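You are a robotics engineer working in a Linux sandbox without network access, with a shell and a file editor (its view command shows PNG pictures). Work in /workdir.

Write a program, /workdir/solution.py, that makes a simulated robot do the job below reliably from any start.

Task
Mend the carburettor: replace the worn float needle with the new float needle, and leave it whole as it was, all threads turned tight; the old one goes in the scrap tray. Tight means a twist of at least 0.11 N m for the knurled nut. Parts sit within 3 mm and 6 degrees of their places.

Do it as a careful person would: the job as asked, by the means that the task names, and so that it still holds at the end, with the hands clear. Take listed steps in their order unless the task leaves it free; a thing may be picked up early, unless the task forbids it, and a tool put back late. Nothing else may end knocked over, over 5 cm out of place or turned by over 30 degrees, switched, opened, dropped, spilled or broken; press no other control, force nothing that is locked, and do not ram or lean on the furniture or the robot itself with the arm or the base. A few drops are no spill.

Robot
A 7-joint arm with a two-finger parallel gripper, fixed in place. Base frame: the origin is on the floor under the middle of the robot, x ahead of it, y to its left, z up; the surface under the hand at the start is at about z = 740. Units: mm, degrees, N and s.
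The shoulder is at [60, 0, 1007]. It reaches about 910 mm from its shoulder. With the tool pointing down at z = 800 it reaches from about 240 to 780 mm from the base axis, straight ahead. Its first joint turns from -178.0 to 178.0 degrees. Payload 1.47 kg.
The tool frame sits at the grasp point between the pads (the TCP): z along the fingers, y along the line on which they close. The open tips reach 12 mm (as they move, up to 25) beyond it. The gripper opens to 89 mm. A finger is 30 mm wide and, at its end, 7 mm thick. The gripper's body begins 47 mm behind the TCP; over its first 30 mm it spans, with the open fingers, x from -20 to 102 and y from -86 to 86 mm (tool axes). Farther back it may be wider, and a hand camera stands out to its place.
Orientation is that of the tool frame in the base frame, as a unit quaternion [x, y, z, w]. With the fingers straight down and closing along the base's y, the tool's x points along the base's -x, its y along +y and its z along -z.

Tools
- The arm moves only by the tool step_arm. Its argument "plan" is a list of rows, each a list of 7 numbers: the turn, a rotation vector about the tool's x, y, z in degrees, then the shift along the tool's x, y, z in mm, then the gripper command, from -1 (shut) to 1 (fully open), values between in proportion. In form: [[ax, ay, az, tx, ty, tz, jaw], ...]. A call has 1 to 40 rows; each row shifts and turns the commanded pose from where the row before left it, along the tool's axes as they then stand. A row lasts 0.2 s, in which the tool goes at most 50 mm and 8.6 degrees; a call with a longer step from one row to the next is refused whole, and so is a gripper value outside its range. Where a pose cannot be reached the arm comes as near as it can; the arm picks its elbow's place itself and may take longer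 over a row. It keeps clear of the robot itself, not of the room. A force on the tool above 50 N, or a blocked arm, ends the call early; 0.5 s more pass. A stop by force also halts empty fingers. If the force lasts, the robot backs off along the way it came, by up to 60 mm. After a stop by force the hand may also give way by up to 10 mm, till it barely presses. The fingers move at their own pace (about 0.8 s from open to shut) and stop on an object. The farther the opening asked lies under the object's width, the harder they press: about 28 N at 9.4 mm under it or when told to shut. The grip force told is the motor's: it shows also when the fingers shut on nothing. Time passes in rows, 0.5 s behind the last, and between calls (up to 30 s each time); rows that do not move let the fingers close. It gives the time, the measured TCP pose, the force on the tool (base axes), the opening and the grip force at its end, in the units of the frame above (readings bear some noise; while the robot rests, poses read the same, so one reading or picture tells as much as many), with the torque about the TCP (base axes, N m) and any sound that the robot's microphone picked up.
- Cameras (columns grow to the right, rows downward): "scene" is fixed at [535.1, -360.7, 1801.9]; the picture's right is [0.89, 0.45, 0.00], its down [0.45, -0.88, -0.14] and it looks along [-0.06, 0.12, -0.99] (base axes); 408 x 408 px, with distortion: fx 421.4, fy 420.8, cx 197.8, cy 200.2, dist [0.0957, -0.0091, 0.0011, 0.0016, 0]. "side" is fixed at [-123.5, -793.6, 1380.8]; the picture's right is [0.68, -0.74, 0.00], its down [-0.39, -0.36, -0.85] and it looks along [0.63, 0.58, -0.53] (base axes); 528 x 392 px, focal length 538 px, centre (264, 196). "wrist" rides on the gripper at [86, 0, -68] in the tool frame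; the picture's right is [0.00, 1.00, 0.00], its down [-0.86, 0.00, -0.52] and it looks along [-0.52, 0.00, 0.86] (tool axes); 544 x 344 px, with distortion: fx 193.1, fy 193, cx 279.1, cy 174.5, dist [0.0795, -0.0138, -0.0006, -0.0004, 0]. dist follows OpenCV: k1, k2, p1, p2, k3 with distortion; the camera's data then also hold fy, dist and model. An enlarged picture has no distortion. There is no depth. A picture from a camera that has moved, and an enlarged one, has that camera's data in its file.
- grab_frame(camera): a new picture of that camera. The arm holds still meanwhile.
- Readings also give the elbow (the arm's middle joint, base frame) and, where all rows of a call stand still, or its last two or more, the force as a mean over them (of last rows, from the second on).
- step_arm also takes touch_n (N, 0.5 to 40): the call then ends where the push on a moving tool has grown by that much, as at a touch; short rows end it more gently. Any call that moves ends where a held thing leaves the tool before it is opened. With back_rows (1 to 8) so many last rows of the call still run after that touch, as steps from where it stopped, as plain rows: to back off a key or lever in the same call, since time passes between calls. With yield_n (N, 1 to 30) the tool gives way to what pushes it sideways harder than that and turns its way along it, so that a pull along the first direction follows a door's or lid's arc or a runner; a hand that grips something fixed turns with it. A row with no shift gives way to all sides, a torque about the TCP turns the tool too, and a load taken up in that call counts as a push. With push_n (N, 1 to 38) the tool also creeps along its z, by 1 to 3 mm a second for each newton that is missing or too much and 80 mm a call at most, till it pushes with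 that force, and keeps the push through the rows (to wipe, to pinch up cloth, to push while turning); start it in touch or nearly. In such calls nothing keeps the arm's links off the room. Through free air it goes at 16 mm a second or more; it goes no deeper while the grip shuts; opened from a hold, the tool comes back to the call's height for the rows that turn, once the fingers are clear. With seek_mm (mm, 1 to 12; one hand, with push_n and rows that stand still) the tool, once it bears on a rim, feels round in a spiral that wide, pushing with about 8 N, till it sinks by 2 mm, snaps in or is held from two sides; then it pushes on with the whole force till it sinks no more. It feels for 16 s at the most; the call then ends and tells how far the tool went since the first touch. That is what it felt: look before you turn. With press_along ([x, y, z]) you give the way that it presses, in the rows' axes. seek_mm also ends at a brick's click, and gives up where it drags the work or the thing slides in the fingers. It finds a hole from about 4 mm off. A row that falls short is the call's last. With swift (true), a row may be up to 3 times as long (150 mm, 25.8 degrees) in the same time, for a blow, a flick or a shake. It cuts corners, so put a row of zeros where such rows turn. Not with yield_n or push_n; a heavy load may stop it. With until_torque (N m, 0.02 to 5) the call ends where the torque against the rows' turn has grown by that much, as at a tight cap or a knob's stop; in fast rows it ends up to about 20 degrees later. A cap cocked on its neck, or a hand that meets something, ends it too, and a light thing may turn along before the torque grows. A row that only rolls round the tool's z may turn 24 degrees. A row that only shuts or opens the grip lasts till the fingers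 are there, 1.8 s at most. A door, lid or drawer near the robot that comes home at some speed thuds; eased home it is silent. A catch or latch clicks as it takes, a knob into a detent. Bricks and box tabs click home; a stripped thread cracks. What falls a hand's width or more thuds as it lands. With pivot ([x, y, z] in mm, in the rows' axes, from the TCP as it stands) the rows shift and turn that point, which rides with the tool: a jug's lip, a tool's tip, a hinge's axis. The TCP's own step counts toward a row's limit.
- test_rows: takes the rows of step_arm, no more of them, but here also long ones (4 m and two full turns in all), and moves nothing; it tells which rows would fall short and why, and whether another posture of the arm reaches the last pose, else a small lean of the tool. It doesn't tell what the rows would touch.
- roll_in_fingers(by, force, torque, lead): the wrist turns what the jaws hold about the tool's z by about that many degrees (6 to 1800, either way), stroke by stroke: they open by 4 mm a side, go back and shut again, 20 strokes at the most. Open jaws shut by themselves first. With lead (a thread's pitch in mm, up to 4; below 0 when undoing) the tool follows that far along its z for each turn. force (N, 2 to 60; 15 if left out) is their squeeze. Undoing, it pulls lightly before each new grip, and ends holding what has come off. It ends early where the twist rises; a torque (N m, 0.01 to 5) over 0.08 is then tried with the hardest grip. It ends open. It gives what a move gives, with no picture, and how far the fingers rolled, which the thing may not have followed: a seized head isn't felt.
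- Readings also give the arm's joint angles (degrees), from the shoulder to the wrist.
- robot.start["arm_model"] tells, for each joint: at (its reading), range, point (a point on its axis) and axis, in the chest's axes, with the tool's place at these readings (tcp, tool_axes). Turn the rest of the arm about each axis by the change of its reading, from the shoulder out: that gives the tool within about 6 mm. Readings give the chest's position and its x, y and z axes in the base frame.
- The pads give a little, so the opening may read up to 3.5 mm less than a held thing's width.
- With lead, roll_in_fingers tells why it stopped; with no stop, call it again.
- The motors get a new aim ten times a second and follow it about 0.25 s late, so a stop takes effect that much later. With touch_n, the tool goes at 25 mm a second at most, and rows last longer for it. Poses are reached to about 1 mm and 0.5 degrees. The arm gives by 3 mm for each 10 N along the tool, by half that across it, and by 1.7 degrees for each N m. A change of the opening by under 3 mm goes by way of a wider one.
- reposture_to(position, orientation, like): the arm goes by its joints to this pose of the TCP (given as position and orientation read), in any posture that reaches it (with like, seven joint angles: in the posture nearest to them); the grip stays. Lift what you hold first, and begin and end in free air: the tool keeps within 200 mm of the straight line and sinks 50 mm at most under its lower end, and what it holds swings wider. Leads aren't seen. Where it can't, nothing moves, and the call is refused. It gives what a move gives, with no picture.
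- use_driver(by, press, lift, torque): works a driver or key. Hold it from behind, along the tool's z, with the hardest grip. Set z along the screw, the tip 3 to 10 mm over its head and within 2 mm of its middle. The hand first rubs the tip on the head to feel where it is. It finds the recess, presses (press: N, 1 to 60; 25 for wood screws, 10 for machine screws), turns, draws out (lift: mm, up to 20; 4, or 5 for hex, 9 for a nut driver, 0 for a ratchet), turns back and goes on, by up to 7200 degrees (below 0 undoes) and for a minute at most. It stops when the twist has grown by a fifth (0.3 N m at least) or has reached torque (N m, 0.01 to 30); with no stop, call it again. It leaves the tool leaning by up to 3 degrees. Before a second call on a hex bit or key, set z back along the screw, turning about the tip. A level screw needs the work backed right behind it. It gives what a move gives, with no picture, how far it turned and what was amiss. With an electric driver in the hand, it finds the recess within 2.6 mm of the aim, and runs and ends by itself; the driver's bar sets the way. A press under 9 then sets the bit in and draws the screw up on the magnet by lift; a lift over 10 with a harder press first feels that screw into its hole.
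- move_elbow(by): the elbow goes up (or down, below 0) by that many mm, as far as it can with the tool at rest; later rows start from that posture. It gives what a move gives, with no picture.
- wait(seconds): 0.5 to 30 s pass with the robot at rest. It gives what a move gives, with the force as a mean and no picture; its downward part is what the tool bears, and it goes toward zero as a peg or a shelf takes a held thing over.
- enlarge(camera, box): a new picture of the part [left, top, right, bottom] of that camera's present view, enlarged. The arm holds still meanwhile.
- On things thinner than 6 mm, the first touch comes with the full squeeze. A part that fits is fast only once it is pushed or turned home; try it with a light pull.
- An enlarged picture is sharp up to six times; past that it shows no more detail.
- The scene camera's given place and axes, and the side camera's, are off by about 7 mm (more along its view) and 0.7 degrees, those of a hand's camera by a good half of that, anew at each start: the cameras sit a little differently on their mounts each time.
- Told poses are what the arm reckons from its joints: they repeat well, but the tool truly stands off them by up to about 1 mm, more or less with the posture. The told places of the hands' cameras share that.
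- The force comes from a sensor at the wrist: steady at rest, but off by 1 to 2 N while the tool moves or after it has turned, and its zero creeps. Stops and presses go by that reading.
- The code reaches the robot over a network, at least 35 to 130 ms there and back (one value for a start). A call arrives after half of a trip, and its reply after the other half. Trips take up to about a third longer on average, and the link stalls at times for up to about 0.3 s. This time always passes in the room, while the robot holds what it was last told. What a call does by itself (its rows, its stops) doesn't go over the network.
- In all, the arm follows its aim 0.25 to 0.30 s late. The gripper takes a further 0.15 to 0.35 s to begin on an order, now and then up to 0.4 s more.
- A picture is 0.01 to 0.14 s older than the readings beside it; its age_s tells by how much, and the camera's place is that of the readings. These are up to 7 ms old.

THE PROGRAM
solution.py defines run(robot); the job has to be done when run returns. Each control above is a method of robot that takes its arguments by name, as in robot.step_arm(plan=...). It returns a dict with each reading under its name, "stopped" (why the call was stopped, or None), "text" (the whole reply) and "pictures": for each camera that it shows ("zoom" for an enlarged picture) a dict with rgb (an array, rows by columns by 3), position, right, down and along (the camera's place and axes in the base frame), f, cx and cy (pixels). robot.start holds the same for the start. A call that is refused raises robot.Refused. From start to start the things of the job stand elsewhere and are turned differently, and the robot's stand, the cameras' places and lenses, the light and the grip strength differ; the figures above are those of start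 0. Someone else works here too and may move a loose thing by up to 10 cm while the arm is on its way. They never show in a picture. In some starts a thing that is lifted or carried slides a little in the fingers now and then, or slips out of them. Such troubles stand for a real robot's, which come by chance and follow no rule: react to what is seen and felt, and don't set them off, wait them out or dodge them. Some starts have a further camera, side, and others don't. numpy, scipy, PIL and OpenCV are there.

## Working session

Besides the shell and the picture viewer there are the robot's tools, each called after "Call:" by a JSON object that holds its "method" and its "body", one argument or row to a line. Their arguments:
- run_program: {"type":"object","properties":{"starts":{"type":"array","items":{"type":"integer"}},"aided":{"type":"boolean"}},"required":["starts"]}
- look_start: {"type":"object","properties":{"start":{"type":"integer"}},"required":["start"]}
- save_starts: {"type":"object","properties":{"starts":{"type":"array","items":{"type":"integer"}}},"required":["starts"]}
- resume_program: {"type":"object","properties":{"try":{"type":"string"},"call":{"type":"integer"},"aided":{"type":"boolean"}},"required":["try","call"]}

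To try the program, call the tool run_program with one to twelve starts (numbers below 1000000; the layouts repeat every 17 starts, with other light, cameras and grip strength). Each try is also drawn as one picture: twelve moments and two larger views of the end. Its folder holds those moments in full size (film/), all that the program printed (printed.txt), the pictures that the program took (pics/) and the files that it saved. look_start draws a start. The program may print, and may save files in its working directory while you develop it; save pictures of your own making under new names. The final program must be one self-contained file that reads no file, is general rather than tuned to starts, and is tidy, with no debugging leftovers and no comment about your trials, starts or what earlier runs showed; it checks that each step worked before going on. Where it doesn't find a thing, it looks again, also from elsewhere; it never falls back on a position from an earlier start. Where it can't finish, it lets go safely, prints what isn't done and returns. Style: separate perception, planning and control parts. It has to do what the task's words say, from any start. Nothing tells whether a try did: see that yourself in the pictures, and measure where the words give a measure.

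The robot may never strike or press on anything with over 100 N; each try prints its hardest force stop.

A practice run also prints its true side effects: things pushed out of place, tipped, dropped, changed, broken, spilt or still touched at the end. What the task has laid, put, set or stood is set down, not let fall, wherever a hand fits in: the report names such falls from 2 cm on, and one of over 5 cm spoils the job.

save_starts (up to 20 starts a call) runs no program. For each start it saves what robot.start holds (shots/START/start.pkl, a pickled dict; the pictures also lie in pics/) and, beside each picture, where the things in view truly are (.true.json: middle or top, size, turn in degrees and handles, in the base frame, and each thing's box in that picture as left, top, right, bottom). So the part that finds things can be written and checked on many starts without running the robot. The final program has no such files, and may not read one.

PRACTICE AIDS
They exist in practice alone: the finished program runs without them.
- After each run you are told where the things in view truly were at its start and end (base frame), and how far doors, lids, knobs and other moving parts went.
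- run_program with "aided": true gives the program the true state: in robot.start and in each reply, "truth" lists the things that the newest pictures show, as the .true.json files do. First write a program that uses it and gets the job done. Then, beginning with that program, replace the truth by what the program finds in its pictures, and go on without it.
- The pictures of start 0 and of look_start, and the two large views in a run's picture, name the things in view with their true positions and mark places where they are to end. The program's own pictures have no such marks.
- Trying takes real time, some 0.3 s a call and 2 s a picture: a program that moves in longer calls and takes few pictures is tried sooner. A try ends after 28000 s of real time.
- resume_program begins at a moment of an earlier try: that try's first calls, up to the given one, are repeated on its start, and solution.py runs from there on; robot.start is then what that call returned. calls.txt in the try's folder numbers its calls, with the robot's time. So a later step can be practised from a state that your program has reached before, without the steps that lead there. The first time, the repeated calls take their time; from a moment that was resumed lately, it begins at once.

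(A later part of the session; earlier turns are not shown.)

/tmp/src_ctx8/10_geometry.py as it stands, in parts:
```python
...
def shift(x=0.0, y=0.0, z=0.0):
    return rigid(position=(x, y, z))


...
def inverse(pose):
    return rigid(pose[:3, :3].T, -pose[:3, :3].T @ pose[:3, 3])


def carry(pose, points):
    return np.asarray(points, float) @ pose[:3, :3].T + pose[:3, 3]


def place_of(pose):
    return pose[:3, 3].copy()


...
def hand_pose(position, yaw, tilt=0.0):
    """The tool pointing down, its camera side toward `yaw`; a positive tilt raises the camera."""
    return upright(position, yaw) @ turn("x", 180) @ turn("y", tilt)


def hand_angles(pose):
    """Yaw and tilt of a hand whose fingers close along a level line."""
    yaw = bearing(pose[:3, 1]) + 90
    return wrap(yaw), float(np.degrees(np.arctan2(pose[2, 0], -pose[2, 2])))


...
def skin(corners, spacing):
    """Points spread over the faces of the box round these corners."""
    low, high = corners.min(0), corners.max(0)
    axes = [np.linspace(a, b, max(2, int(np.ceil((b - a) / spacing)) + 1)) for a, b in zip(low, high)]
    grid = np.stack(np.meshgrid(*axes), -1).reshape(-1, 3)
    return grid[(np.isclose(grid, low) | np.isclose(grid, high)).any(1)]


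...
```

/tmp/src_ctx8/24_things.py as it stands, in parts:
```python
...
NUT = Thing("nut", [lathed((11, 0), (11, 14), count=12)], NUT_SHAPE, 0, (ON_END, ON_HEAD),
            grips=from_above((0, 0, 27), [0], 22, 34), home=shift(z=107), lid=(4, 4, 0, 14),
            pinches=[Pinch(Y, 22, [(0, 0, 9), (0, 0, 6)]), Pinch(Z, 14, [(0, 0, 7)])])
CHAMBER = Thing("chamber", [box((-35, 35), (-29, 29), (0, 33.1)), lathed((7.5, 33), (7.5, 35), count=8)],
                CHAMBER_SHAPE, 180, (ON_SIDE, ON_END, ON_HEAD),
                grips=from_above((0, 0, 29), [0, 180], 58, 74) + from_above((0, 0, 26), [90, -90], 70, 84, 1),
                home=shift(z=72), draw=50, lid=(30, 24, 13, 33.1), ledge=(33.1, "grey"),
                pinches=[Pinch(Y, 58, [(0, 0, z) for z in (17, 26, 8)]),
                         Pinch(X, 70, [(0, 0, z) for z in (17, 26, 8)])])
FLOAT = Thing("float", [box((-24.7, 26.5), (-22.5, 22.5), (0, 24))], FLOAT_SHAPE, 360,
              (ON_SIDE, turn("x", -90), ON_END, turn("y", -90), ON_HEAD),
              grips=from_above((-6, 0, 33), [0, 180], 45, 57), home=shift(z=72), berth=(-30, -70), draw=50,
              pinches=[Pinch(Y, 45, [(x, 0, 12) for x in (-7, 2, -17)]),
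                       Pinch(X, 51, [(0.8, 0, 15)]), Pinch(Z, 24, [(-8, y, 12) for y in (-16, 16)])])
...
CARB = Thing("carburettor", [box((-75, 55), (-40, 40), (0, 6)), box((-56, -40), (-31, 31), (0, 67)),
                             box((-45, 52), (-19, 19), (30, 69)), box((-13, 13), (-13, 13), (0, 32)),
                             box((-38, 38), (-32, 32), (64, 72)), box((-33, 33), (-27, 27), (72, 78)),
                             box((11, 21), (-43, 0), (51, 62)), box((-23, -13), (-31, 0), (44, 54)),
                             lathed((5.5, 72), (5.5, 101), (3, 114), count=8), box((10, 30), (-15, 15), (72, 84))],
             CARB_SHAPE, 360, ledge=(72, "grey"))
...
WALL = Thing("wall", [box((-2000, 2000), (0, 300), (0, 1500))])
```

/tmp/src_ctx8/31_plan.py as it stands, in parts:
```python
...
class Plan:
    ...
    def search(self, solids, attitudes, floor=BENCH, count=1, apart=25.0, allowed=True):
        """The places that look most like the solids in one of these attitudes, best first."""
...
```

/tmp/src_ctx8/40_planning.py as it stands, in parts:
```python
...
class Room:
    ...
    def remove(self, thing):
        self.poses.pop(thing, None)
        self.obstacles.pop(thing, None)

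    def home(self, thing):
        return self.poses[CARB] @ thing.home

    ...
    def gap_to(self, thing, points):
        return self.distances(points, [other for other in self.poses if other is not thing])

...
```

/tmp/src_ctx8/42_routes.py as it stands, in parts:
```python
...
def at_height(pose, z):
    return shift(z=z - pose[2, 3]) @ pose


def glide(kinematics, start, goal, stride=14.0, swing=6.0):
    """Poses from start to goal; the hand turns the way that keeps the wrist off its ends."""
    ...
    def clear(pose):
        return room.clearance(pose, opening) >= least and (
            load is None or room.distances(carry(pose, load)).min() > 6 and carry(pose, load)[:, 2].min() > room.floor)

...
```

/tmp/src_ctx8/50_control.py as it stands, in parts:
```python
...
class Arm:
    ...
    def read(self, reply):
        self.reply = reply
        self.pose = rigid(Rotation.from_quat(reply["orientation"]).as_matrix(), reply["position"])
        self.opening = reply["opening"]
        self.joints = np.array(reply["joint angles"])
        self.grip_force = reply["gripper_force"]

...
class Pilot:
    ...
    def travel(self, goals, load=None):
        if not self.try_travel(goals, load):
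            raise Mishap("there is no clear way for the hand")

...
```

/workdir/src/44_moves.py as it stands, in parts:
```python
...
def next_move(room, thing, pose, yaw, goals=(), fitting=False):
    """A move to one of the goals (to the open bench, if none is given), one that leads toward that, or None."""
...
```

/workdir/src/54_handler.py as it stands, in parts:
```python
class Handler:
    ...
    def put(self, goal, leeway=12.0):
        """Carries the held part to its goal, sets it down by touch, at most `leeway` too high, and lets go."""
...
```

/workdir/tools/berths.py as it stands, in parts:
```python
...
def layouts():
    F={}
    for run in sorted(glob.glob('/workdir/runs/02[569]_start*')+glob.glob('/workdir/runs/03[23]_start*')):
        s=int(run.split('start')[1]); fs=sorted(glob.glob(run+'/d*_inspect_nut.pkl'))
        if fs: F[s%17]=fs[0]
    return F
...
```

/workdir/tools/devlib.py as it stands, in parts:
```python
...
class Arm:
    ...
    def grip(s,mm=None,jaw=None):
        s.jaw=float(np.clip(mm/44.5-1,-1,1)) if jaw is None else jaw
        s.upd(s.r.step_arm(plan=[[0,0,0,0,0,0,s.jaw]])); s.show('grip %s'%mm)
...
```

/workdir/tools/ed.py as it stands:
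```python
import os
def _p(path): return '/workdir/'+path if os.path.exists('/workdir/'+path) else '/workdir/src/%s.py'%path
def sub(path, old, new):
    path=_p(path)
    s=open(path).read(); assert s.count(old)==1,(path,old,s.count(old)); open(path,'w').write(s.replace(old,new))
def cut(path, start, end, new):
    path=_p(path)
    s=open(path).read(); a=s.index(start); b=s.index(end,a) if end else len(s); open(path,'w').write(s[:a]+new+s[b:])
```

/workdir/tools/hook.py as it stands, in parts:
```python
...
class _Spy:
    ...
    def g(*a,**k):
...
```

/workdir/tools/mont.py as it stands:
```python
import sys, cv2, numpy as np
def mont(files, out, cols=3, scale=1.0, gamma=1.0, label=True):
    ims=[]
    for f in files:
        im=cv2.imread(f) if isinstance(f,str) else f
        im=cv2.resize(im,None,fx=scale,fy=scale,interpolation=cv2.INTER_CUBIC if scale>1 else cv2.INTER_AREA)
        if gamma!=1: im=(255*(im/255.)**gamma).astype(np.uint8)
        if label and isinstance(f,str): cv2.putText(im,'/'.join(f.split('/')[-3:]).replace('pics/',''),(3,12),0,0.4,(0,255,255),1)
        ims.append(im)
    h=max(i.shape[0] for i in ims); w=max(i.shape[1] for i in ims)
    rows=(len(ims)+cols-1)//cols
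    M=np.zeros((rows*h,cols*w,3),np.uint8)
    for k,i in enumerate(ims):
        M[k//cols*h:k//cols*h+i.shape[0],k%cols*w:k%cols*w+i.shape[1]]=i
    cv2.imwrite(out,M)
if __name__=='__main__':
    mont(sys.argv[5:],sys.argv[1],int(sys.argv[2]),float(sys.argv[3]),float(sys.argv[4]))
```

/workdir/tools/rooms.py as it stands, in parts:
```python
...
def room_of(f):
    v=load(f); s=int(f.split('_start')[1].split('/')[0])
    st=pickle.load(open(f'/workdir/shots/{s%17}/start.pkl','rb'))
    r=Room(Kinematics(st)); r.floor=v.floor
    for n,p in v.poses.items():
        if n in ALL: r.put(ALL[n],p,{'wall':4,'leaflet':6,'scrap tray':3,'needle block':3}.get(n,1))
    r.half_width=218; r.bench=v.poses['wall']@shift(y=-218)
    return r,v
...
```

```bash
cd /workdir && cut -c1-150 runs/039_start203/said.txt | head -14; grep "^10[7-9] \|^11[0-4] " runs/039_start203/log.txt | cut -c1-170; cut -c1-150 runs/039_start197/said.txt | awk -F'[][ ]' '$2>=120 && $2<=145';  grep "^12[89] \|^13[0-3] " runs/039_start197/log.txt | cut -c1-190
```

```text
[11 t20] calibrate 0.74 [ 83.7   1.1 -64. ]
[16 t20] note_loose_furniture scrap tray [  7.6 109.5   0. ] y99 needle block [-169.5   50.3    0. ] y180
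[26 t29] spot new needle 0.80 [-157.3  -43.5    0. ] y45 up1.00
[30 t44] feel_floor 740.11
[36 t57] measure_carburettor 0.61  z740.5
[40 t65] recognise new needle 0.60 [-159.1  -43.2   -0.2] y43 up1.00  true tilt None next 0.18/0 d021
[44 t73] confirm nut 0.66 [ -0.1   0.4 107.6] y-0 up1.00  d023
[111 t208] undo done range 180
[112 t210] step_arm STOPPED: stopped in row 8: the held thing left the tool; the commanded pose is now the measured one
[112 t210] RAISE in try_travel Mishap('the arm stopped: stopped in row 8: the held thing left the tool; the commanded pose is now the measured one')
[114 t212] recover done
[118 t219] recognise nut 0.00   true tilt None next - d025
[122 t224] note_loose_furniture scrap tray [  4.5 108.9  -0.3] y98 needle block [-169.3   49.8   -0.3] y180
[132 t230] spot nut 0.11 [ 21.1 -39.7  10.7] y-15 up0.00 | 0.06 [34.7 70.9 10.7] y15 up0.00 | 0.05 [-10.5  68.5  10.7] y-15 up0.00
107 t201 step_arm follow<roll<regrip<undo n11 {} p[559.  297.  880.6] a[-59.1  -0.1] F[ 0.1 -0.1 -0.2] T[0.01, 0.01, 0.0] op34.0 g0 j[-2.8 88.8] 
108 t202 step_arm set_opening<squeeze<regrip<undo n1 {} p[558.6 297.  880.6] a[-59.   -0.1] F[-1.9 -1.   0.3] T[-0.02, 0.02, -0.02] op21.7 g28 j[-2.8 88.7] 
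109 t205 step_arm follow<roll<undo<g n11 {} p[558.5 297.8 880.6] a[121.3   0.1] F[ 0.1  0.3 -0.1] T[-0.06, -0.01, 0.0] op21.7 g28 j[ 26.6 -81.2] 
110 t206 step_arm follow<feel<holds_fast<undo n4 {'touch_n': 4.0} p[559.  297.5 884.5] a[121.    0.1] F[ 0.   0.  -0.4] T[0.01, 0.0, -0.01] op21.7 g28 j[ 26.6 -81.2] 
111 t208 step_arm follow<feel<lift<undo n5 {'touch_n': 12.0} p[558.9 297.5 908.7] a[121.    0.1] F[ 0.1  0.  -0.6] T[-0.01, 0.01, 0.0] op21.7 g28 j[ 27.1 -81.8] 
112 t210 step_arm follow<go<try_travel<g n17 {} p[436.3 387.5 907.5] a[99.4  0.1] F[-2.2  2.5 -0.4] T[-0.28, -0.3, 0.01] op9.7 g0 j[ 28.9 -46.4] stopped in row 8: the hel
113 t211 step_arm set_opening<release<recover<g n1 {} p[437.1 385.9 908. ] a[99.4 -0. ] F[-0.1 -0.1  0.1] T[0.01, -0.01, 0.01] op9.7 g0 j[ 28.9 -46.5] 
114 t212 step_arm follow<go<release<recover n3 {} p[437.5 386.8 938.7] a[99.5 -0. ] F[-0.3  0.1  0. ] T[-0.01, -0.04, 0.0] op9.7 g0 j[ 29.4 -47.3] 
[122 t223] recognise nut 0.70 [-150.4  -29.7    0. ] y-1 up1.00  true tilt None next 0.53/-1 d026
[126 t231] confirm chamber 0.59 [ 0.3  0.5 71.8] y-1 up1.00  d028
[131 t243] step_arm STOPPED: stopped in row 10: the held thing left the tool; the commanded pose is now the measured one
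[131 t243] RAISE in take Mishap('the arm stopped: stopped in row 10: the held thing left the tool; the commanded pose is now the measured one')
[133 t245] recover done
[137 t251] confirm chamber 0.57 [-0.1 -0.3 71.7] y-0 up1.00  d030
[142 t265] take chamber yaw -180 tilt 0 op 58.1
[144 t269] slide_in_hand chamber 0.48 shift [ 0.9 -0.   0.6]  d032
128 t236 step_arm follow<go<try_travel<g n12 {} p[184.2 503.9 871.6] a[-179.9   -0. ] F[-0.3 -0.1  0.1] T[0.03, -0.05, -0.01] op73.6 g0 j[   6.5 -102.3] 
129 t239 step_arm follow<feel<land<reach_for n11 {'touch_n': 3.0} p[184.9 504.1 842.1] a[-179.9   -0. ] F[ 0.  -0.2  0.1] T[0.05, 0.02, 0.0] op73.6 g0 j[   6.7 -101.9] 
130 t240 step_arm set_opening<squeeze<take<g n1 {} p[184.8 504.4 842.5] a[-179.9   -0. ] F[0.  1.2 0.5] T[0.04, 0.03, -0.01] op58.1 g28 j[   6.7 -101.9] 
131 t243 step_arm follow<feel<lift<take n10 {'touch_n': 12.0} p[184.7 504.3 883.4] a[-179.9   -0. ] F[-0.3  0.4  0.4] T[-0.06, -0.03, 0.01] op45.5 g0 j[   7.6 -102.2] stopped in row 10: the 
132 t244 step_arm set_opening<release<recover<g n1 {} p[184.7 504.3 883.4] a[-179.9   -0. ] F[-0.2  0.1  0.1] T[-0.02, -0.02, 0.01] op45.9 g0 j[   7.5 -102.2] 
133 t245 step_arm follow<go<release<recover n3 {} p[184.5 503.8 913.7] a[-179.9   -0.1] F[-0.3  0.2  0.2] T[-0.02, -0.04, -0.01] op45.9 g0 j[   8.  -102.5] 
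```

```bash
cd /workdir && python3 tools/pk.py /tmp/a.png 4 0.7 runs/039_start200/d101* runs/039_start200/d103* runs/039_start200/d104* runs/039_start200/d107* runs/039_start200/d114* runs/039_start200/d115* runs/039_start200/d116* runs/039_start200/d073*; python3 - <<'E'
import re
prev=None
for l in open('/workdir/runs/039_start200/log.txt'):
    m=re.search(r' j\[(.*?)\]',l)
    if m and 170<int(l.split()[0])<530:
        j=[float(x) for x in m.group(1).split()]
        if prev is None or abs(j[0]-prev[0])>15: print(l[:50].ljust(50), re.search(r'p\[.*?\] a\[.*?\]',l).group(0), j); prev=j
E
```

```text
171 t322 step_arm follow<feel<lift<take n6 {'touch p[470.3 315.4 879.3] a[-44.4   0. ] [-4.2, 81.0]
177 t340 step_arm follow<go<try_travel<g n31 {} p[ p[ 543.7  141.7 1070.2] a[45.5 30.9] [-26.9, -40.5]
186 t355 step_arm follow<go<try_travel<g n18 {} p[ p[458.5 269.6 836.5] a[15.5  0. ] [-7.7, 16.8]
206 t395 step_arm follow<go<try_travel<g n16 {} p[ p[250.6 429.2 851.4] a[144.8  -0. ] [8.8, -77.2]
252 t469 step_arm follow<go<try_travel<g n15 {} p[ p[368.4 399.6 850.8] a[135.3  -0.2] [29.2, -74.8]
262 t490 step_arm follow<feel<lower<g n16 {'touch_ p[452.9 332.6 842. ] a[45.5  0.1] [13.8, -1.1]
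297 t542 step_arm follow<go<try_travel<g n24 {} p[ p[418.  359.3 894. ] a[-29.5  90. ] [118.7, 132.0]
311 t573 step_arm follow<go<try_travel<g n16 {} p[ p[290.2 462.  806.1] a[29.9  0.2] [139.9, 16.2]
325 t602 step_arm follow<go<try_travel<g n17 {} p[ p[453.8 332.  871.1] a[-44.5   0.1] [121.2, 65.3]
329 t613 step_arm follow<go<try_travel<g n22 {} p[ p[249.9 659.  799.1] a[-0.1 -0. ] [145.7, 60.2]
342 t636 step_arm follow<go<try_travel<g n15 {} p[ p[253.5 459.9 843.6] a[0.  0.2] [125.4, 48.7]
361 t674 step_arm follow<go<try_travel<g n20 {} p[ p[206.7 533.  845.3] a[45.3  0.2] [144.6, 16.0]
370 t698 step_arm follow<go<try_travel<g n20 {} p[ p[449.  335.7 894.9] a[135.3  -0.1] [128.8, -107.4]
379 t714 step_arm follow<go<try_travel<g n16 {} p[ p[424.7 325.7 918.2] a[15.1  0.1] [100.4, 4.9]
381 t720 step_arm follow<go<try_travel<g n21 {} p[ p[222.3 653.  851.4] a[15.1  0.2] [126.8, 41.4]
386 t730 step_arm follow<go<try_travel<g n17 {} p[ p[251.7 658.5 799.4] a[179.8   0. ] [151.2, -117.7]
390 t741 step_arm follow<go<try_travel<g n22 {} p[ p[450.6 338.1 895.9] a[136.1   0.7] [123.4, -111.5]
446 t797 step_arm follow<go<try_travel<g n15 {} p[ p[199.9 450.1 850.9] a[-0.3  0.3] [102.7, 43.1]
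451 t806 step_arm follow<go<try_travel<g n15 {} p[ p[227.8 358.8 851. ] a[89.   0.1] [62.0, -31.6]
455 t814 step_arm follow<go<try_travel<g n16 {} p[ p[450.3 301.7 917.2] a[88.9  0.1] [45.4, -44.8]
465 t829 move_elbow raise_elbow<try_travel<g<trave p[242.8 387.3 798.4] a[ -5.  -19.9] [29.3, 52.4]
469 t839 step_arm follow<go<try_travel<g n19 {} p[ p[218.3 452.9 799.9] a[-30.1  70. ] [9.9, 151.8]
478 t856 step_arm follow<go<try_travel<g n15 {} p[ p[212.3 421.8 862.8] a[59.6 -0.1] [27.9, 13.1]
489 t884 step_arm follow<go<try_travel<g n19 {} p[ p[226.5 452.3 805.4] a[-59.9  69.9] [-4.1, 148.3]
496 t898 step_arm follow<go<try_travel<g n16 {} p[ p[202.7 433.7 850.4] a[29.9 -0.1] [15.6, 43.9]
507 t923 step_arm follow<go<try_travel<g n19 {} p[ p[453.1 331.7 891.1] a[-44.7  -0.1] [0.5, 84.9]
518 t943 step_arm follow<go<try_travel<g n14 {} p[ p[303.5 397.  840.9] a[45.6  0. ] [16.5, 16.0]
```

View /tmp/a.png

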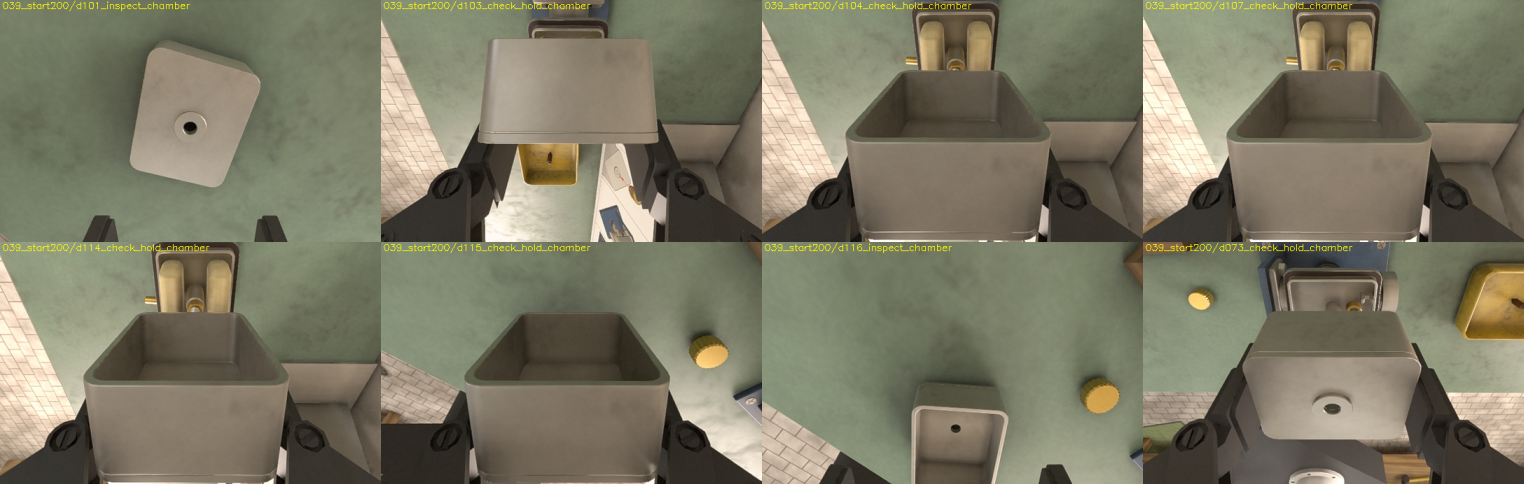

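```bash
cd /workdir && cat > /tmp/st.py <<'E'
import glob,re,numpy as np
rows={}
for f in sorted(glob.glob('runs/0[234]*_start*/said.txt')):
    if int(f[5:8])<27: continue
    L=open(f).read().splitlines()
    for i,l in enumerate(L):
        m=re.search(r'slide_in_hand (\w+) ([\d.]+) shift \[(.*?)\]',l)
        if m:
            s=[float(x) for x in m.group(3).split()]
            nx=L[i+1] if i+1<len(L) else ''
            sh=float(nx.split()[-1]) if ' lower ' in nx else np.nan
            rows.setdefault(m.group(1),[]).append((float(m.group(2)),s[0],s[2],sh,f[5:17]))
for k,v in rows.items():
    v=[x for x in v if x[4]!='039_start200' or x[0]>0.3]
    a=np.array([x[:4] for x in v]); print(k,len(a),'support pct',np.percentile(a[:,0],[1,5,25,50]).round(2))
    print('  low',[(x[4],x[0],x[3]) for x in sorted(v)[:9]])
    print('  slides',sorted([(x[2],x[1]) for x in v if x[2]>3.5 or abs(x[1])>3]))
E
python3 /tmp/st.py
```

```text
nut 187 support pct [0.51 0.56 0.68 0.74]
  low [('031_start136', 0.51, 0.3), ('031_start132', 0.51, -0.2), ('032_start133', 0.51, 0.4), ('039_start205', 0.51, 1.3), ('032_start143', 0.52, -0.3), ('031_start137', 0.53, -0.7), ('033_start159', 0.53, -0.2), ('036_start167', 0.56, 0.7), ('037_start183', 0.56, 0.6)]
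  slides [(-2.4, 3.7), (4.3, 1.1), (7.2, 0.7), (8.4, 0.4)]
chamber 247 support pct [0.24 0.42 0.46 0.49]
  low [('032_start139', 0.24, 28.3), ('032_start139', 0.24, 28.4), ('037_start179', 0.24, 31.8), ('032_start139', 0.25, 28.3), ('037_start179', 0.3, 31.8), ('039_start200', 0.33, 49.1), ('033_start160', 0.39, 1.2), ('036_start170', 0.41, -0.3), ('031_start127', 0.41, 0.3)]
  slides [(-2.8, 7.5), (-0.2, -3.1), (3.6, -0.6), (4.1, 4.3), (4.2, -0.3), (4.3, -0.3), (4.8, -1.3), (5.7, -1.1), (6.2, -0.9), (6.2, 0.1), (6.5, -0.7), (6.7, 0.2), (6.7, 0.3), (6.8, -0.9), (6.8, 0.1), (7.0, 0.8), (7.4, 0.2), (8.5, 0.6), (10.3, -0.8), (11.0, 8.9), (11.5, -2.3)]
float 176 support pct [0.37 0.39 0.53 0.59]
  low [('031_start132', 0.36, -0.1), ('037_start183', 0.36, 0.0), ('039_start201', 0.37, 0.0), ('031_start137', 0.37, 0.6), ('038_start193', 0.38, 1.1), ('029_start117', 0.38, 0.9), ('036_start166', 0.38, -0.1), ('039_start205', 0.39, 1.0), ('032_start140', 0.39, 0.2)]
  slides [(5.2, -0.4), (5.3, -1.0), (5.3, -0.6), (7.1, 0.0), (8.2, 0.3), (8.5, -1.2)]
```

```bash
cd /workdir && sed -n '/^def skin/,/^def pebble/p' src/10_geometry.py; cat tools/berths.py; cat tools/mc2.py; cat tools/rooms.py
```

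```text
def skin(corners, spacing):
    """Points spread over the faces of the box round these corners."""
    low, high = corners.min(0), corners.max(0)
    axes = [np.linspace(a, b, max(2, int(np.ceil((b - a) / spacing)) + 1)) for a, b in zip(low, high)]
    grid = np.stack(np.meshgrid(*axes), -1).reshape(-1, 3)
    return grid[(np.isclose(grid, low) | np.isclose(grid, high)).any(1)]


def pebble(x, y, z, radius):
import sys; sys.path.insert(0,'/workdir/tools')
from rooms import *
def layouts():
    F={}
    for run in sorted(glob.glob('/workdir/runs/02[569]_start*')+glob.glob('/workdir/runs/03[23]_start*')):
        s=int(run.split('start')[1]); fs=sorted(glob.glob(run+'/d*_inspect_nut.pkl'))
        if fs: F[s%17]=fs[0]
    return F
def laid(f):
    r,v=room_of(f)
    for th in (NUT,CHAMBER,FLOAT):
        m=next_move(r,th,r.home(th),0); r.put(th,m.goal)
    return r,v
if __name__=='__main__':
    for L,f in sorted(layouts().items()):
        r,v=laid(f); c=lambda p:carry(inverse(r.poses[CARB]),p)[:2].round().astype(int)
        print(L,'sh',c(SHOULDER),*['%s%s'%(t.name[:4],c(place_of(r.poses[t]))) for t in (TRAY,LEAFLET,NEW_NEEDLE,NUT,CHAMBER,FLOAT)])
"""mc2.py seed n: parts moved by someone; checks looks, plan and routes."""
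import sys; sys.path.insert(0,'/workdir/tools')
from berths import *
import copy
from collections import Counter
rng=np.random.default_rng(int(sys.argv[1])); N=int(sys.argv[2])
F=layouts(); RM={L:laid(f) for L,f in F.items()}
res=Counter()
for i in range(N):
    L=rng.choice(sorted(F)); r,v=RM[L]; r=copy.copy(r); r.poses=dict(r.poses); r.obstacles=dict(r.obstacles); th=[CHAMBER,FLOAT,NUT,NEW_NEEDLE][rng.integers(4)]
    if th not in r.poses: continue
    r.remove(WORN_NEEDLE)
    for o in {CHAMBER:(FLOAT,NEW_NEEDLE),FLOAT:(NEW_NEEDLE,),NUT:(FLOAT,NEW_NEEDLE,CHAMBER),NEW_NEEDLE:()}[th]: r.put(o,r.home(o))
    for k in range(50):
        a=rng.uniform(0,6.283); d=rng.uniform(55,100)
        p=at_height(shift(d*np.cos(a),d*np.sin(a),0)@r.poses[th]@turn('z',rng.uniform(-30,30)),r.floor)
        pts=carry(p,th.corners)
        if r.on_bench(pts,8).all() and r.distances(np.vstack([pts,carry(p,th.middle)]),[th]).min()>8 and r.distances(carry(p,th.middle),[th])>th.radius: break
    else: continue
    r.put(th,p); t0=time.time(); mid=carry(p,th.middle)
    points=mid+0.3*th.radius*box((-1,1),(-1,1),[0]); hand=v.hand; op=57; out='ok'
    az=bearing(mid-SHOULDER); yaw=hand_angles(hand)[0]+rng.choice([0,90,-90])
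    for j in range(2):
        for g in islice(vantages(r,inverse(v.hand)@v.pose,points,165,yaw,op,[th]),6):
            if route(r,hand,g,op): hand=g; break
        else: out='nolook%d'%j; break
        q=r.kinematics.posture(hand,0); yaw=hand_angles(hand)[0]+np.copysign(90,q[6])
    if out in('ok','nolook1'):
        goals=[r.home(th)]
        if th is NUT:
            lo,hi=turning_range(r,r.home(NUT)@NUT.grips[0].frame,34,[NUT]); goals=[hand_pose(place_of(r.home(NUT)@NUT.grips[0].frame)+(0,0,6),hi)@inverse(NUT.grips[0].frame)]
        m=next_move(r,th,p,hand_angles(hand)[0],goals,True)
        if not m: out='nomove'
        else:
            op2=NEARLY_SHUT if isinstance(m,Shove) else m.grip.gap
            while min(r.clearance(hand,g) for g in np.linspace(op,op2,6))<4 and hand[2,3]<BENCH+200: hand=shift(z=10)@hand
            if isinstance(m,Shove): out='shove' if route(r,hand,shift(z=APPROACH)@m.start,op2) else 'noway shove'
            else:
                h=m.source@m.grip.frame
                if not route(r,hand,h@shift(z=-APPROACH),op2): out='noway'
                else:
                    r.remove(th); over=shift(z=th.draw if r.at_home(th,m.goal) else APPROACH)@m.goal@m.grip.frame
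                    if not route(r,shift(z=APPROACH)@h,over,m.grip.width,carry(inverse(m.grip.frame),th.corners)): out='noway load'
                    elif not r.at_home(th,m.goal): out='twostep'
    res[out]+=1
    if out not in('ok','twostep'): print('L%d'%L,th.name,rel(r,p),'reach %.0f'%np.linalg.norm(mid[:2]-SHOULDER[:2]),out,'%.0fs'%(time.time()-t0),flush=True)
print(sorted(F),res)
from pk import *
import time
ALL={t.name:t for t in (NUT,CHAMBER,FLOAT,NEW_NEEDLE,WORN_NEEDLE,CARB,FOOT,BLOCK,TRAY,LEAFLET,WALL)}
def room_of(f):
    v=load(f); s=int(f.split('_start')[1].split('/')[0])
    st=pickle.load(open(f'/workdir/shots/{s%17}/start.pkl','rb'))
    r=Room(Kinematics(st)); r.floor=v.floor
    for n,p in v.poses.items():
        if n in ALL: r.put(ALL[n],p,{'wall':4,'leaflet':6,'scrap tray':3,'needle block':3}.get(n,1))
    r.half_width=218; r.bench=v.poses['wall']@shift(y=-218)
    return r,v
def rel(r,p):
    q=inverse(r.poses[CARB])@p; return '%s y%.0f up%.2f'%(q[:3,3].round(0),yaw_of(q),q[2,2])
```

```bash
cd /workdir && cp -r src /tmp/src_ctx8b && cat > /tmp/e2.py <<'E'
import sys; sys.path.insert(0,'tools')
from ed import sub
sub('24_things','home=shift(z=72), draw=50, lid','home=shift(z=72), draw=60, lid')
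sub('24_things','berth=(-30, -70), draw=50','berth=(-30, -70), draw=60')
sub('24_things','''home=shift(z=107), lid=(4, 4, 0, 14),''','''home=shift(z=107), berth=(-20, 90), draw=20, lid=(4, 4, 0, 14),''')
sub('44_moves','np.maximum(170 - room.gap_to(WALL, points), 0)','np.maximum(120 + thing.radius - room.gap_to(WALL, points), 0)')
sub('54_handler','''        self.pilot.travel([over @ self.grip.frame], carry(inverse(self.grip.frame), self.thing.corners))
''','''        load = carry(inverse(self.grip.frame), skin(self.thing.corners, 8))
        self.pilot.travel([over @ self.grip.frame], np.vstack([load, load + (0, 0, self.SLIDE)]))
''')
sub('54_handler','''    PECKS = (''','''    SLIDE = 10.0        # how far a part may slide toward the finger tips on its way
    PECKS = (''')
sub('42_routes','''def route(room, start''','''def ramps(kinematics, start, goal, z):
    """Ways at a height that slant from their lower end, which keep a load low for longer; the flattest first."""
    level = glide(kinematics, at_height(start, z), at_height(goal, z))
    for count in (len(level) * eighths // 8 for eighths in (6, 5, 4, 3, 2)):
        yield [start, level[count], level[-1]] if start[2, 3] < goal[2, 3] else [level[0], level[-1 - count], goal]


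def route(room, start''')
sub('42_routes','''        ways = [[first, last]] + [[first, *(hand_pose((*pivot[:2], z), hand_angles(end)[0]) for end in (start, goal)),
                                   last] for pivot in pivots]
        for corners in ways if clear(first) and clear(last) else ():
''','''        detours = ([first, *(hand_pose((*pivot[:2], z), hand_angles(end)[0]) for end in (start, goal)), last]
                   for pivot in pivots)
        ways = chain(() if load is None else ramps(room.kinematics, start, goal, z), [[first, last]], detours)
        for corners in ways if clear(first) and clear(last) else ():
''')
E
python3 /tmp/e2.py; cat > tools/carries.py <<'E'
import sys; sys.path.insert(0,'/workdir/tools')
from berths import *
def load_of(th,g):
    l=carry(inverse(g.frame),skin(th.corners,8)); return np.vstack([l,l+(0,0,10)])
for L,f in sorted(layouts().items()):
    r,v=room_of(f); c=lambda p:carry(inverse(r.poses[CARB]),place_of(p)).round().astype(int).tolist()
    out=[]; t0=time.time()
    for th in (NUT,CHAMBER,FLOAT):
        m=next_move(r,th,r.home(th),0); r.remove(th)
        a=shift(z=th.draw+4*(th is NUT))@m.source@m.grip.frame; b=shift(z=30)@m.goal@m.grip.frame
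        w=route(r,a,b,m.grip.width,load_of(th,m.grip)); r.put(th,m.goal)
        pts=[c(p) for p in w]; pts=[p for i,p in enumerate(pts) if i==0 or p!=pts[i-1]]
        out.append('%s %s'%(th.name[:3],' '.join('%d,%d,%d'%tuple(p) for p in pts[1:])))
    print(L,' | '.join(out),'%.1fs'%(time.time()-t0))
E
timeout 550 python3 tools/carries.py
```

```text
0 nut -54,9,158 -255,45,57 | cha -63,-29,161 -165,-75,59 | flo 43,-21,165 130,-57,63 0.8s
1 nut -30,70,158 -45,105,57 | cha -53,-18,161 -225,-75,59 | flo -86,-24,165 -351,-103,63 0.8s
2 nut -35,82,158 -45,105,57 | cha -68,-3,161 -300,-15,59 | flo -55,-22,165 -200,-87,63 1.0s
3 nut -54,16,158 -255,75,56 | cha -38,-17,161 -165,-75,58 | flo 17,-31,165 86,-124,62 0.8s
4 nut -15,53,158 -30,105,57 | cha -68,-3,161 -300,-15,59 | flo -55,-22,165 -200,-87,63 0.9s
5 nut -15,53,158 -30,105,57 | cha -68,-3,161 -300,-15,59 | flo -71,21,165 -290,93,63 0.9s
6 nut -7,52,158 -15,105,57 | cha -38,-17,161 -165,-75,59 | flo -29,-50,165 -64,-124,63 0.9s
7 nut -54,16,158 -255,75,56 | cha -38,-17,161 -165,-75,58 | flo -17,-50,165 -34,-124,62 0.9s
8 nut -55,-11,158 -150,-30,58 | cha -53,-13,161 -240,-60,60 | flo -86,-24,165 -351,-103,64 0.8s
9 nut -19,66,158 -30,105,57 | cha -68,-7,161 -315,-30,59 | flo -6,-26,165 -5,-117,63 0.9s
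10 nut -11,79,158 -15,105,56 | cha -38,-17,161 -165,-75,58 | flo -70,-18,165 -276,-75,62 0.9s
11 nut -19,66,158 -30,105,57 | cha -68,-3,161 -300,-15,59 | flo -100,-22,165 -380,-87,63 0.9s
12 nut -15,52,158 -30,105,57 | cha -63,-29,161 -165,-75,59 | flo -9,-26,165 -21,-118,63 0.9s
13 nut -7,52,158 -15,105,57 | cha -38,-17,161 -165,-75,59 | flo -17,-50,165 -34,-124,63 0.9s
14 nut -30,70,158 -45,105,56 | cha -53,-18,161 -225,-75,58 | flo -15,-39,165 -34,-116,62 0.9s
15 nut -19,66,158 -30,105,56 | cha -68,-3,161 -300,-15,58 | flo 9,-39,165 40,-117,62 0.9s
16 nut -54,16,158 -255,75,57 | cha -53,-17,161 -240,-75,59 | flo 19,-13,165 131,-71,63 0.9s
```

```bash
cd /workdir; ls; wc -l src/*; cat tools/dev.sh; diff -r /tmp/src_ctx8b src | head -300
```

```text
__pycache__
pics
runs
shots
solution.py
src
start0
tools
v
   24 src/00_head.py
  117 src/10_geometry.py
   17 src/20_parts.py
   69 src/22_shapes.py
  100 src/24_things.py
  114 src/30_perception.py
  108 src/31_plan.py
  200 src/32_outline.py
  197 src/40_planning.py
   86 src/42_routes.py
  155 src/44_moves.py
  114 src/50_control.py
  195 src/52_scout.py
  240 src/54_handler.py
  168 src/60_job.py
 1904 total
#!/bin/bash
# solution.py = src + hooks (+ optional extra file)
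cd /workdir; cat src/*.py tools/hook.py tools/hook2.py $1 > solution.py; python3 -m py_compile solution.py
diff -r /tmp/src_ctx8b/24_things.py src/24_things.py
64c64
<             grips=from_above((0, 0, 27), [0], 22, 34), home=shift(z=107), lid=(4, 4, 0, 14),
---
>             grips=from_above((0, 0, 27), [0], 22, 34), home=shift(z=107), berth=(-20, 90), draw=20, lid=(4, 4, 0, 14),
69c69
<                 home=shift(z=72), draw=50, lid=(30, 24, 13, 33.1), ledge=(33.1, "grey"),
---
>                 home=shift(z=72), draw=60, lid=(30, 24, 13, 33.1), ledge=(33.1, "grey"),
74c74
<               grips=from_above((-6, 0, 33), [0, 180], 45, 57), home=shift(z=72), berth=(-30, -70), draw=50,
---
>               grips=from_above((-6, 0, 33), [0, 180], 45, 57), home=shift(z=72), berth=(-30, -70), draw=60,
diff -r /tmp/src_ctx8b/42_routes.py src/42_routes.py
18a19,25
> def ramps(kinematics, start, goal, z):
>     """Ways at a height that slant from their lower end, which keep a load low for longer; the flattest first."""
>     level = glide(kinematics, at_height(start, z), at_height(goal, z))
>     for count in (len(level) * eighths // 8 for eighths in (6, 5, 4, 3, 2)):
>         yield [start, level[count], level[-1]] if start[2, 3] < goal[2, 3] else [level[0], level[-1 - count], goal]
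> 
> 
36,37c43,45
<         ways = [[first, last]] + [[first, *(hand_pose((*pivot[:2], z), hand_angles(end)[0]) for end in (start, goal)),
<                                    last] for pivot in pivots]
---
>         detours = ([first, *(hand_pose((*pivot[:2], z), hand_angles(end)[0]) for end in (start, goal)), last]
>                    for pivot in pivots)
>         ways = chain(() if load is None else ramps(room.kinematics, start, goal, z), [[first, last]], detours)
diff -r /tmp/src_ctx8b/44_moves.py src/44_moves.py
124c124
<     cost += 4 * np.maximum(170 - room.gap_to(WALL, points), 0)
---
>     cost += 4 * np.maximum(120 + thing.radius - room.gap_to(WALL, points), 0)
diff -r /tmp/src_ctx8b/54_handler.py src/54_handler.py
3a4
>     SLIDE = 10.0        # how far a part may slide toward the finger tips on its way
78c79,80
<         self.pilot.travel([over @ self.grip.frame], carry(inverse(self.grip.frame), self.thing.corners))
---
>         load = carry(inverse(self.grip.frame), skin(self.thing.corners, 8))
>         self.pilot.travel([over @ self.grip.frame], np.vstack([load, load + (0, 0, self.SLIDE)]))
```

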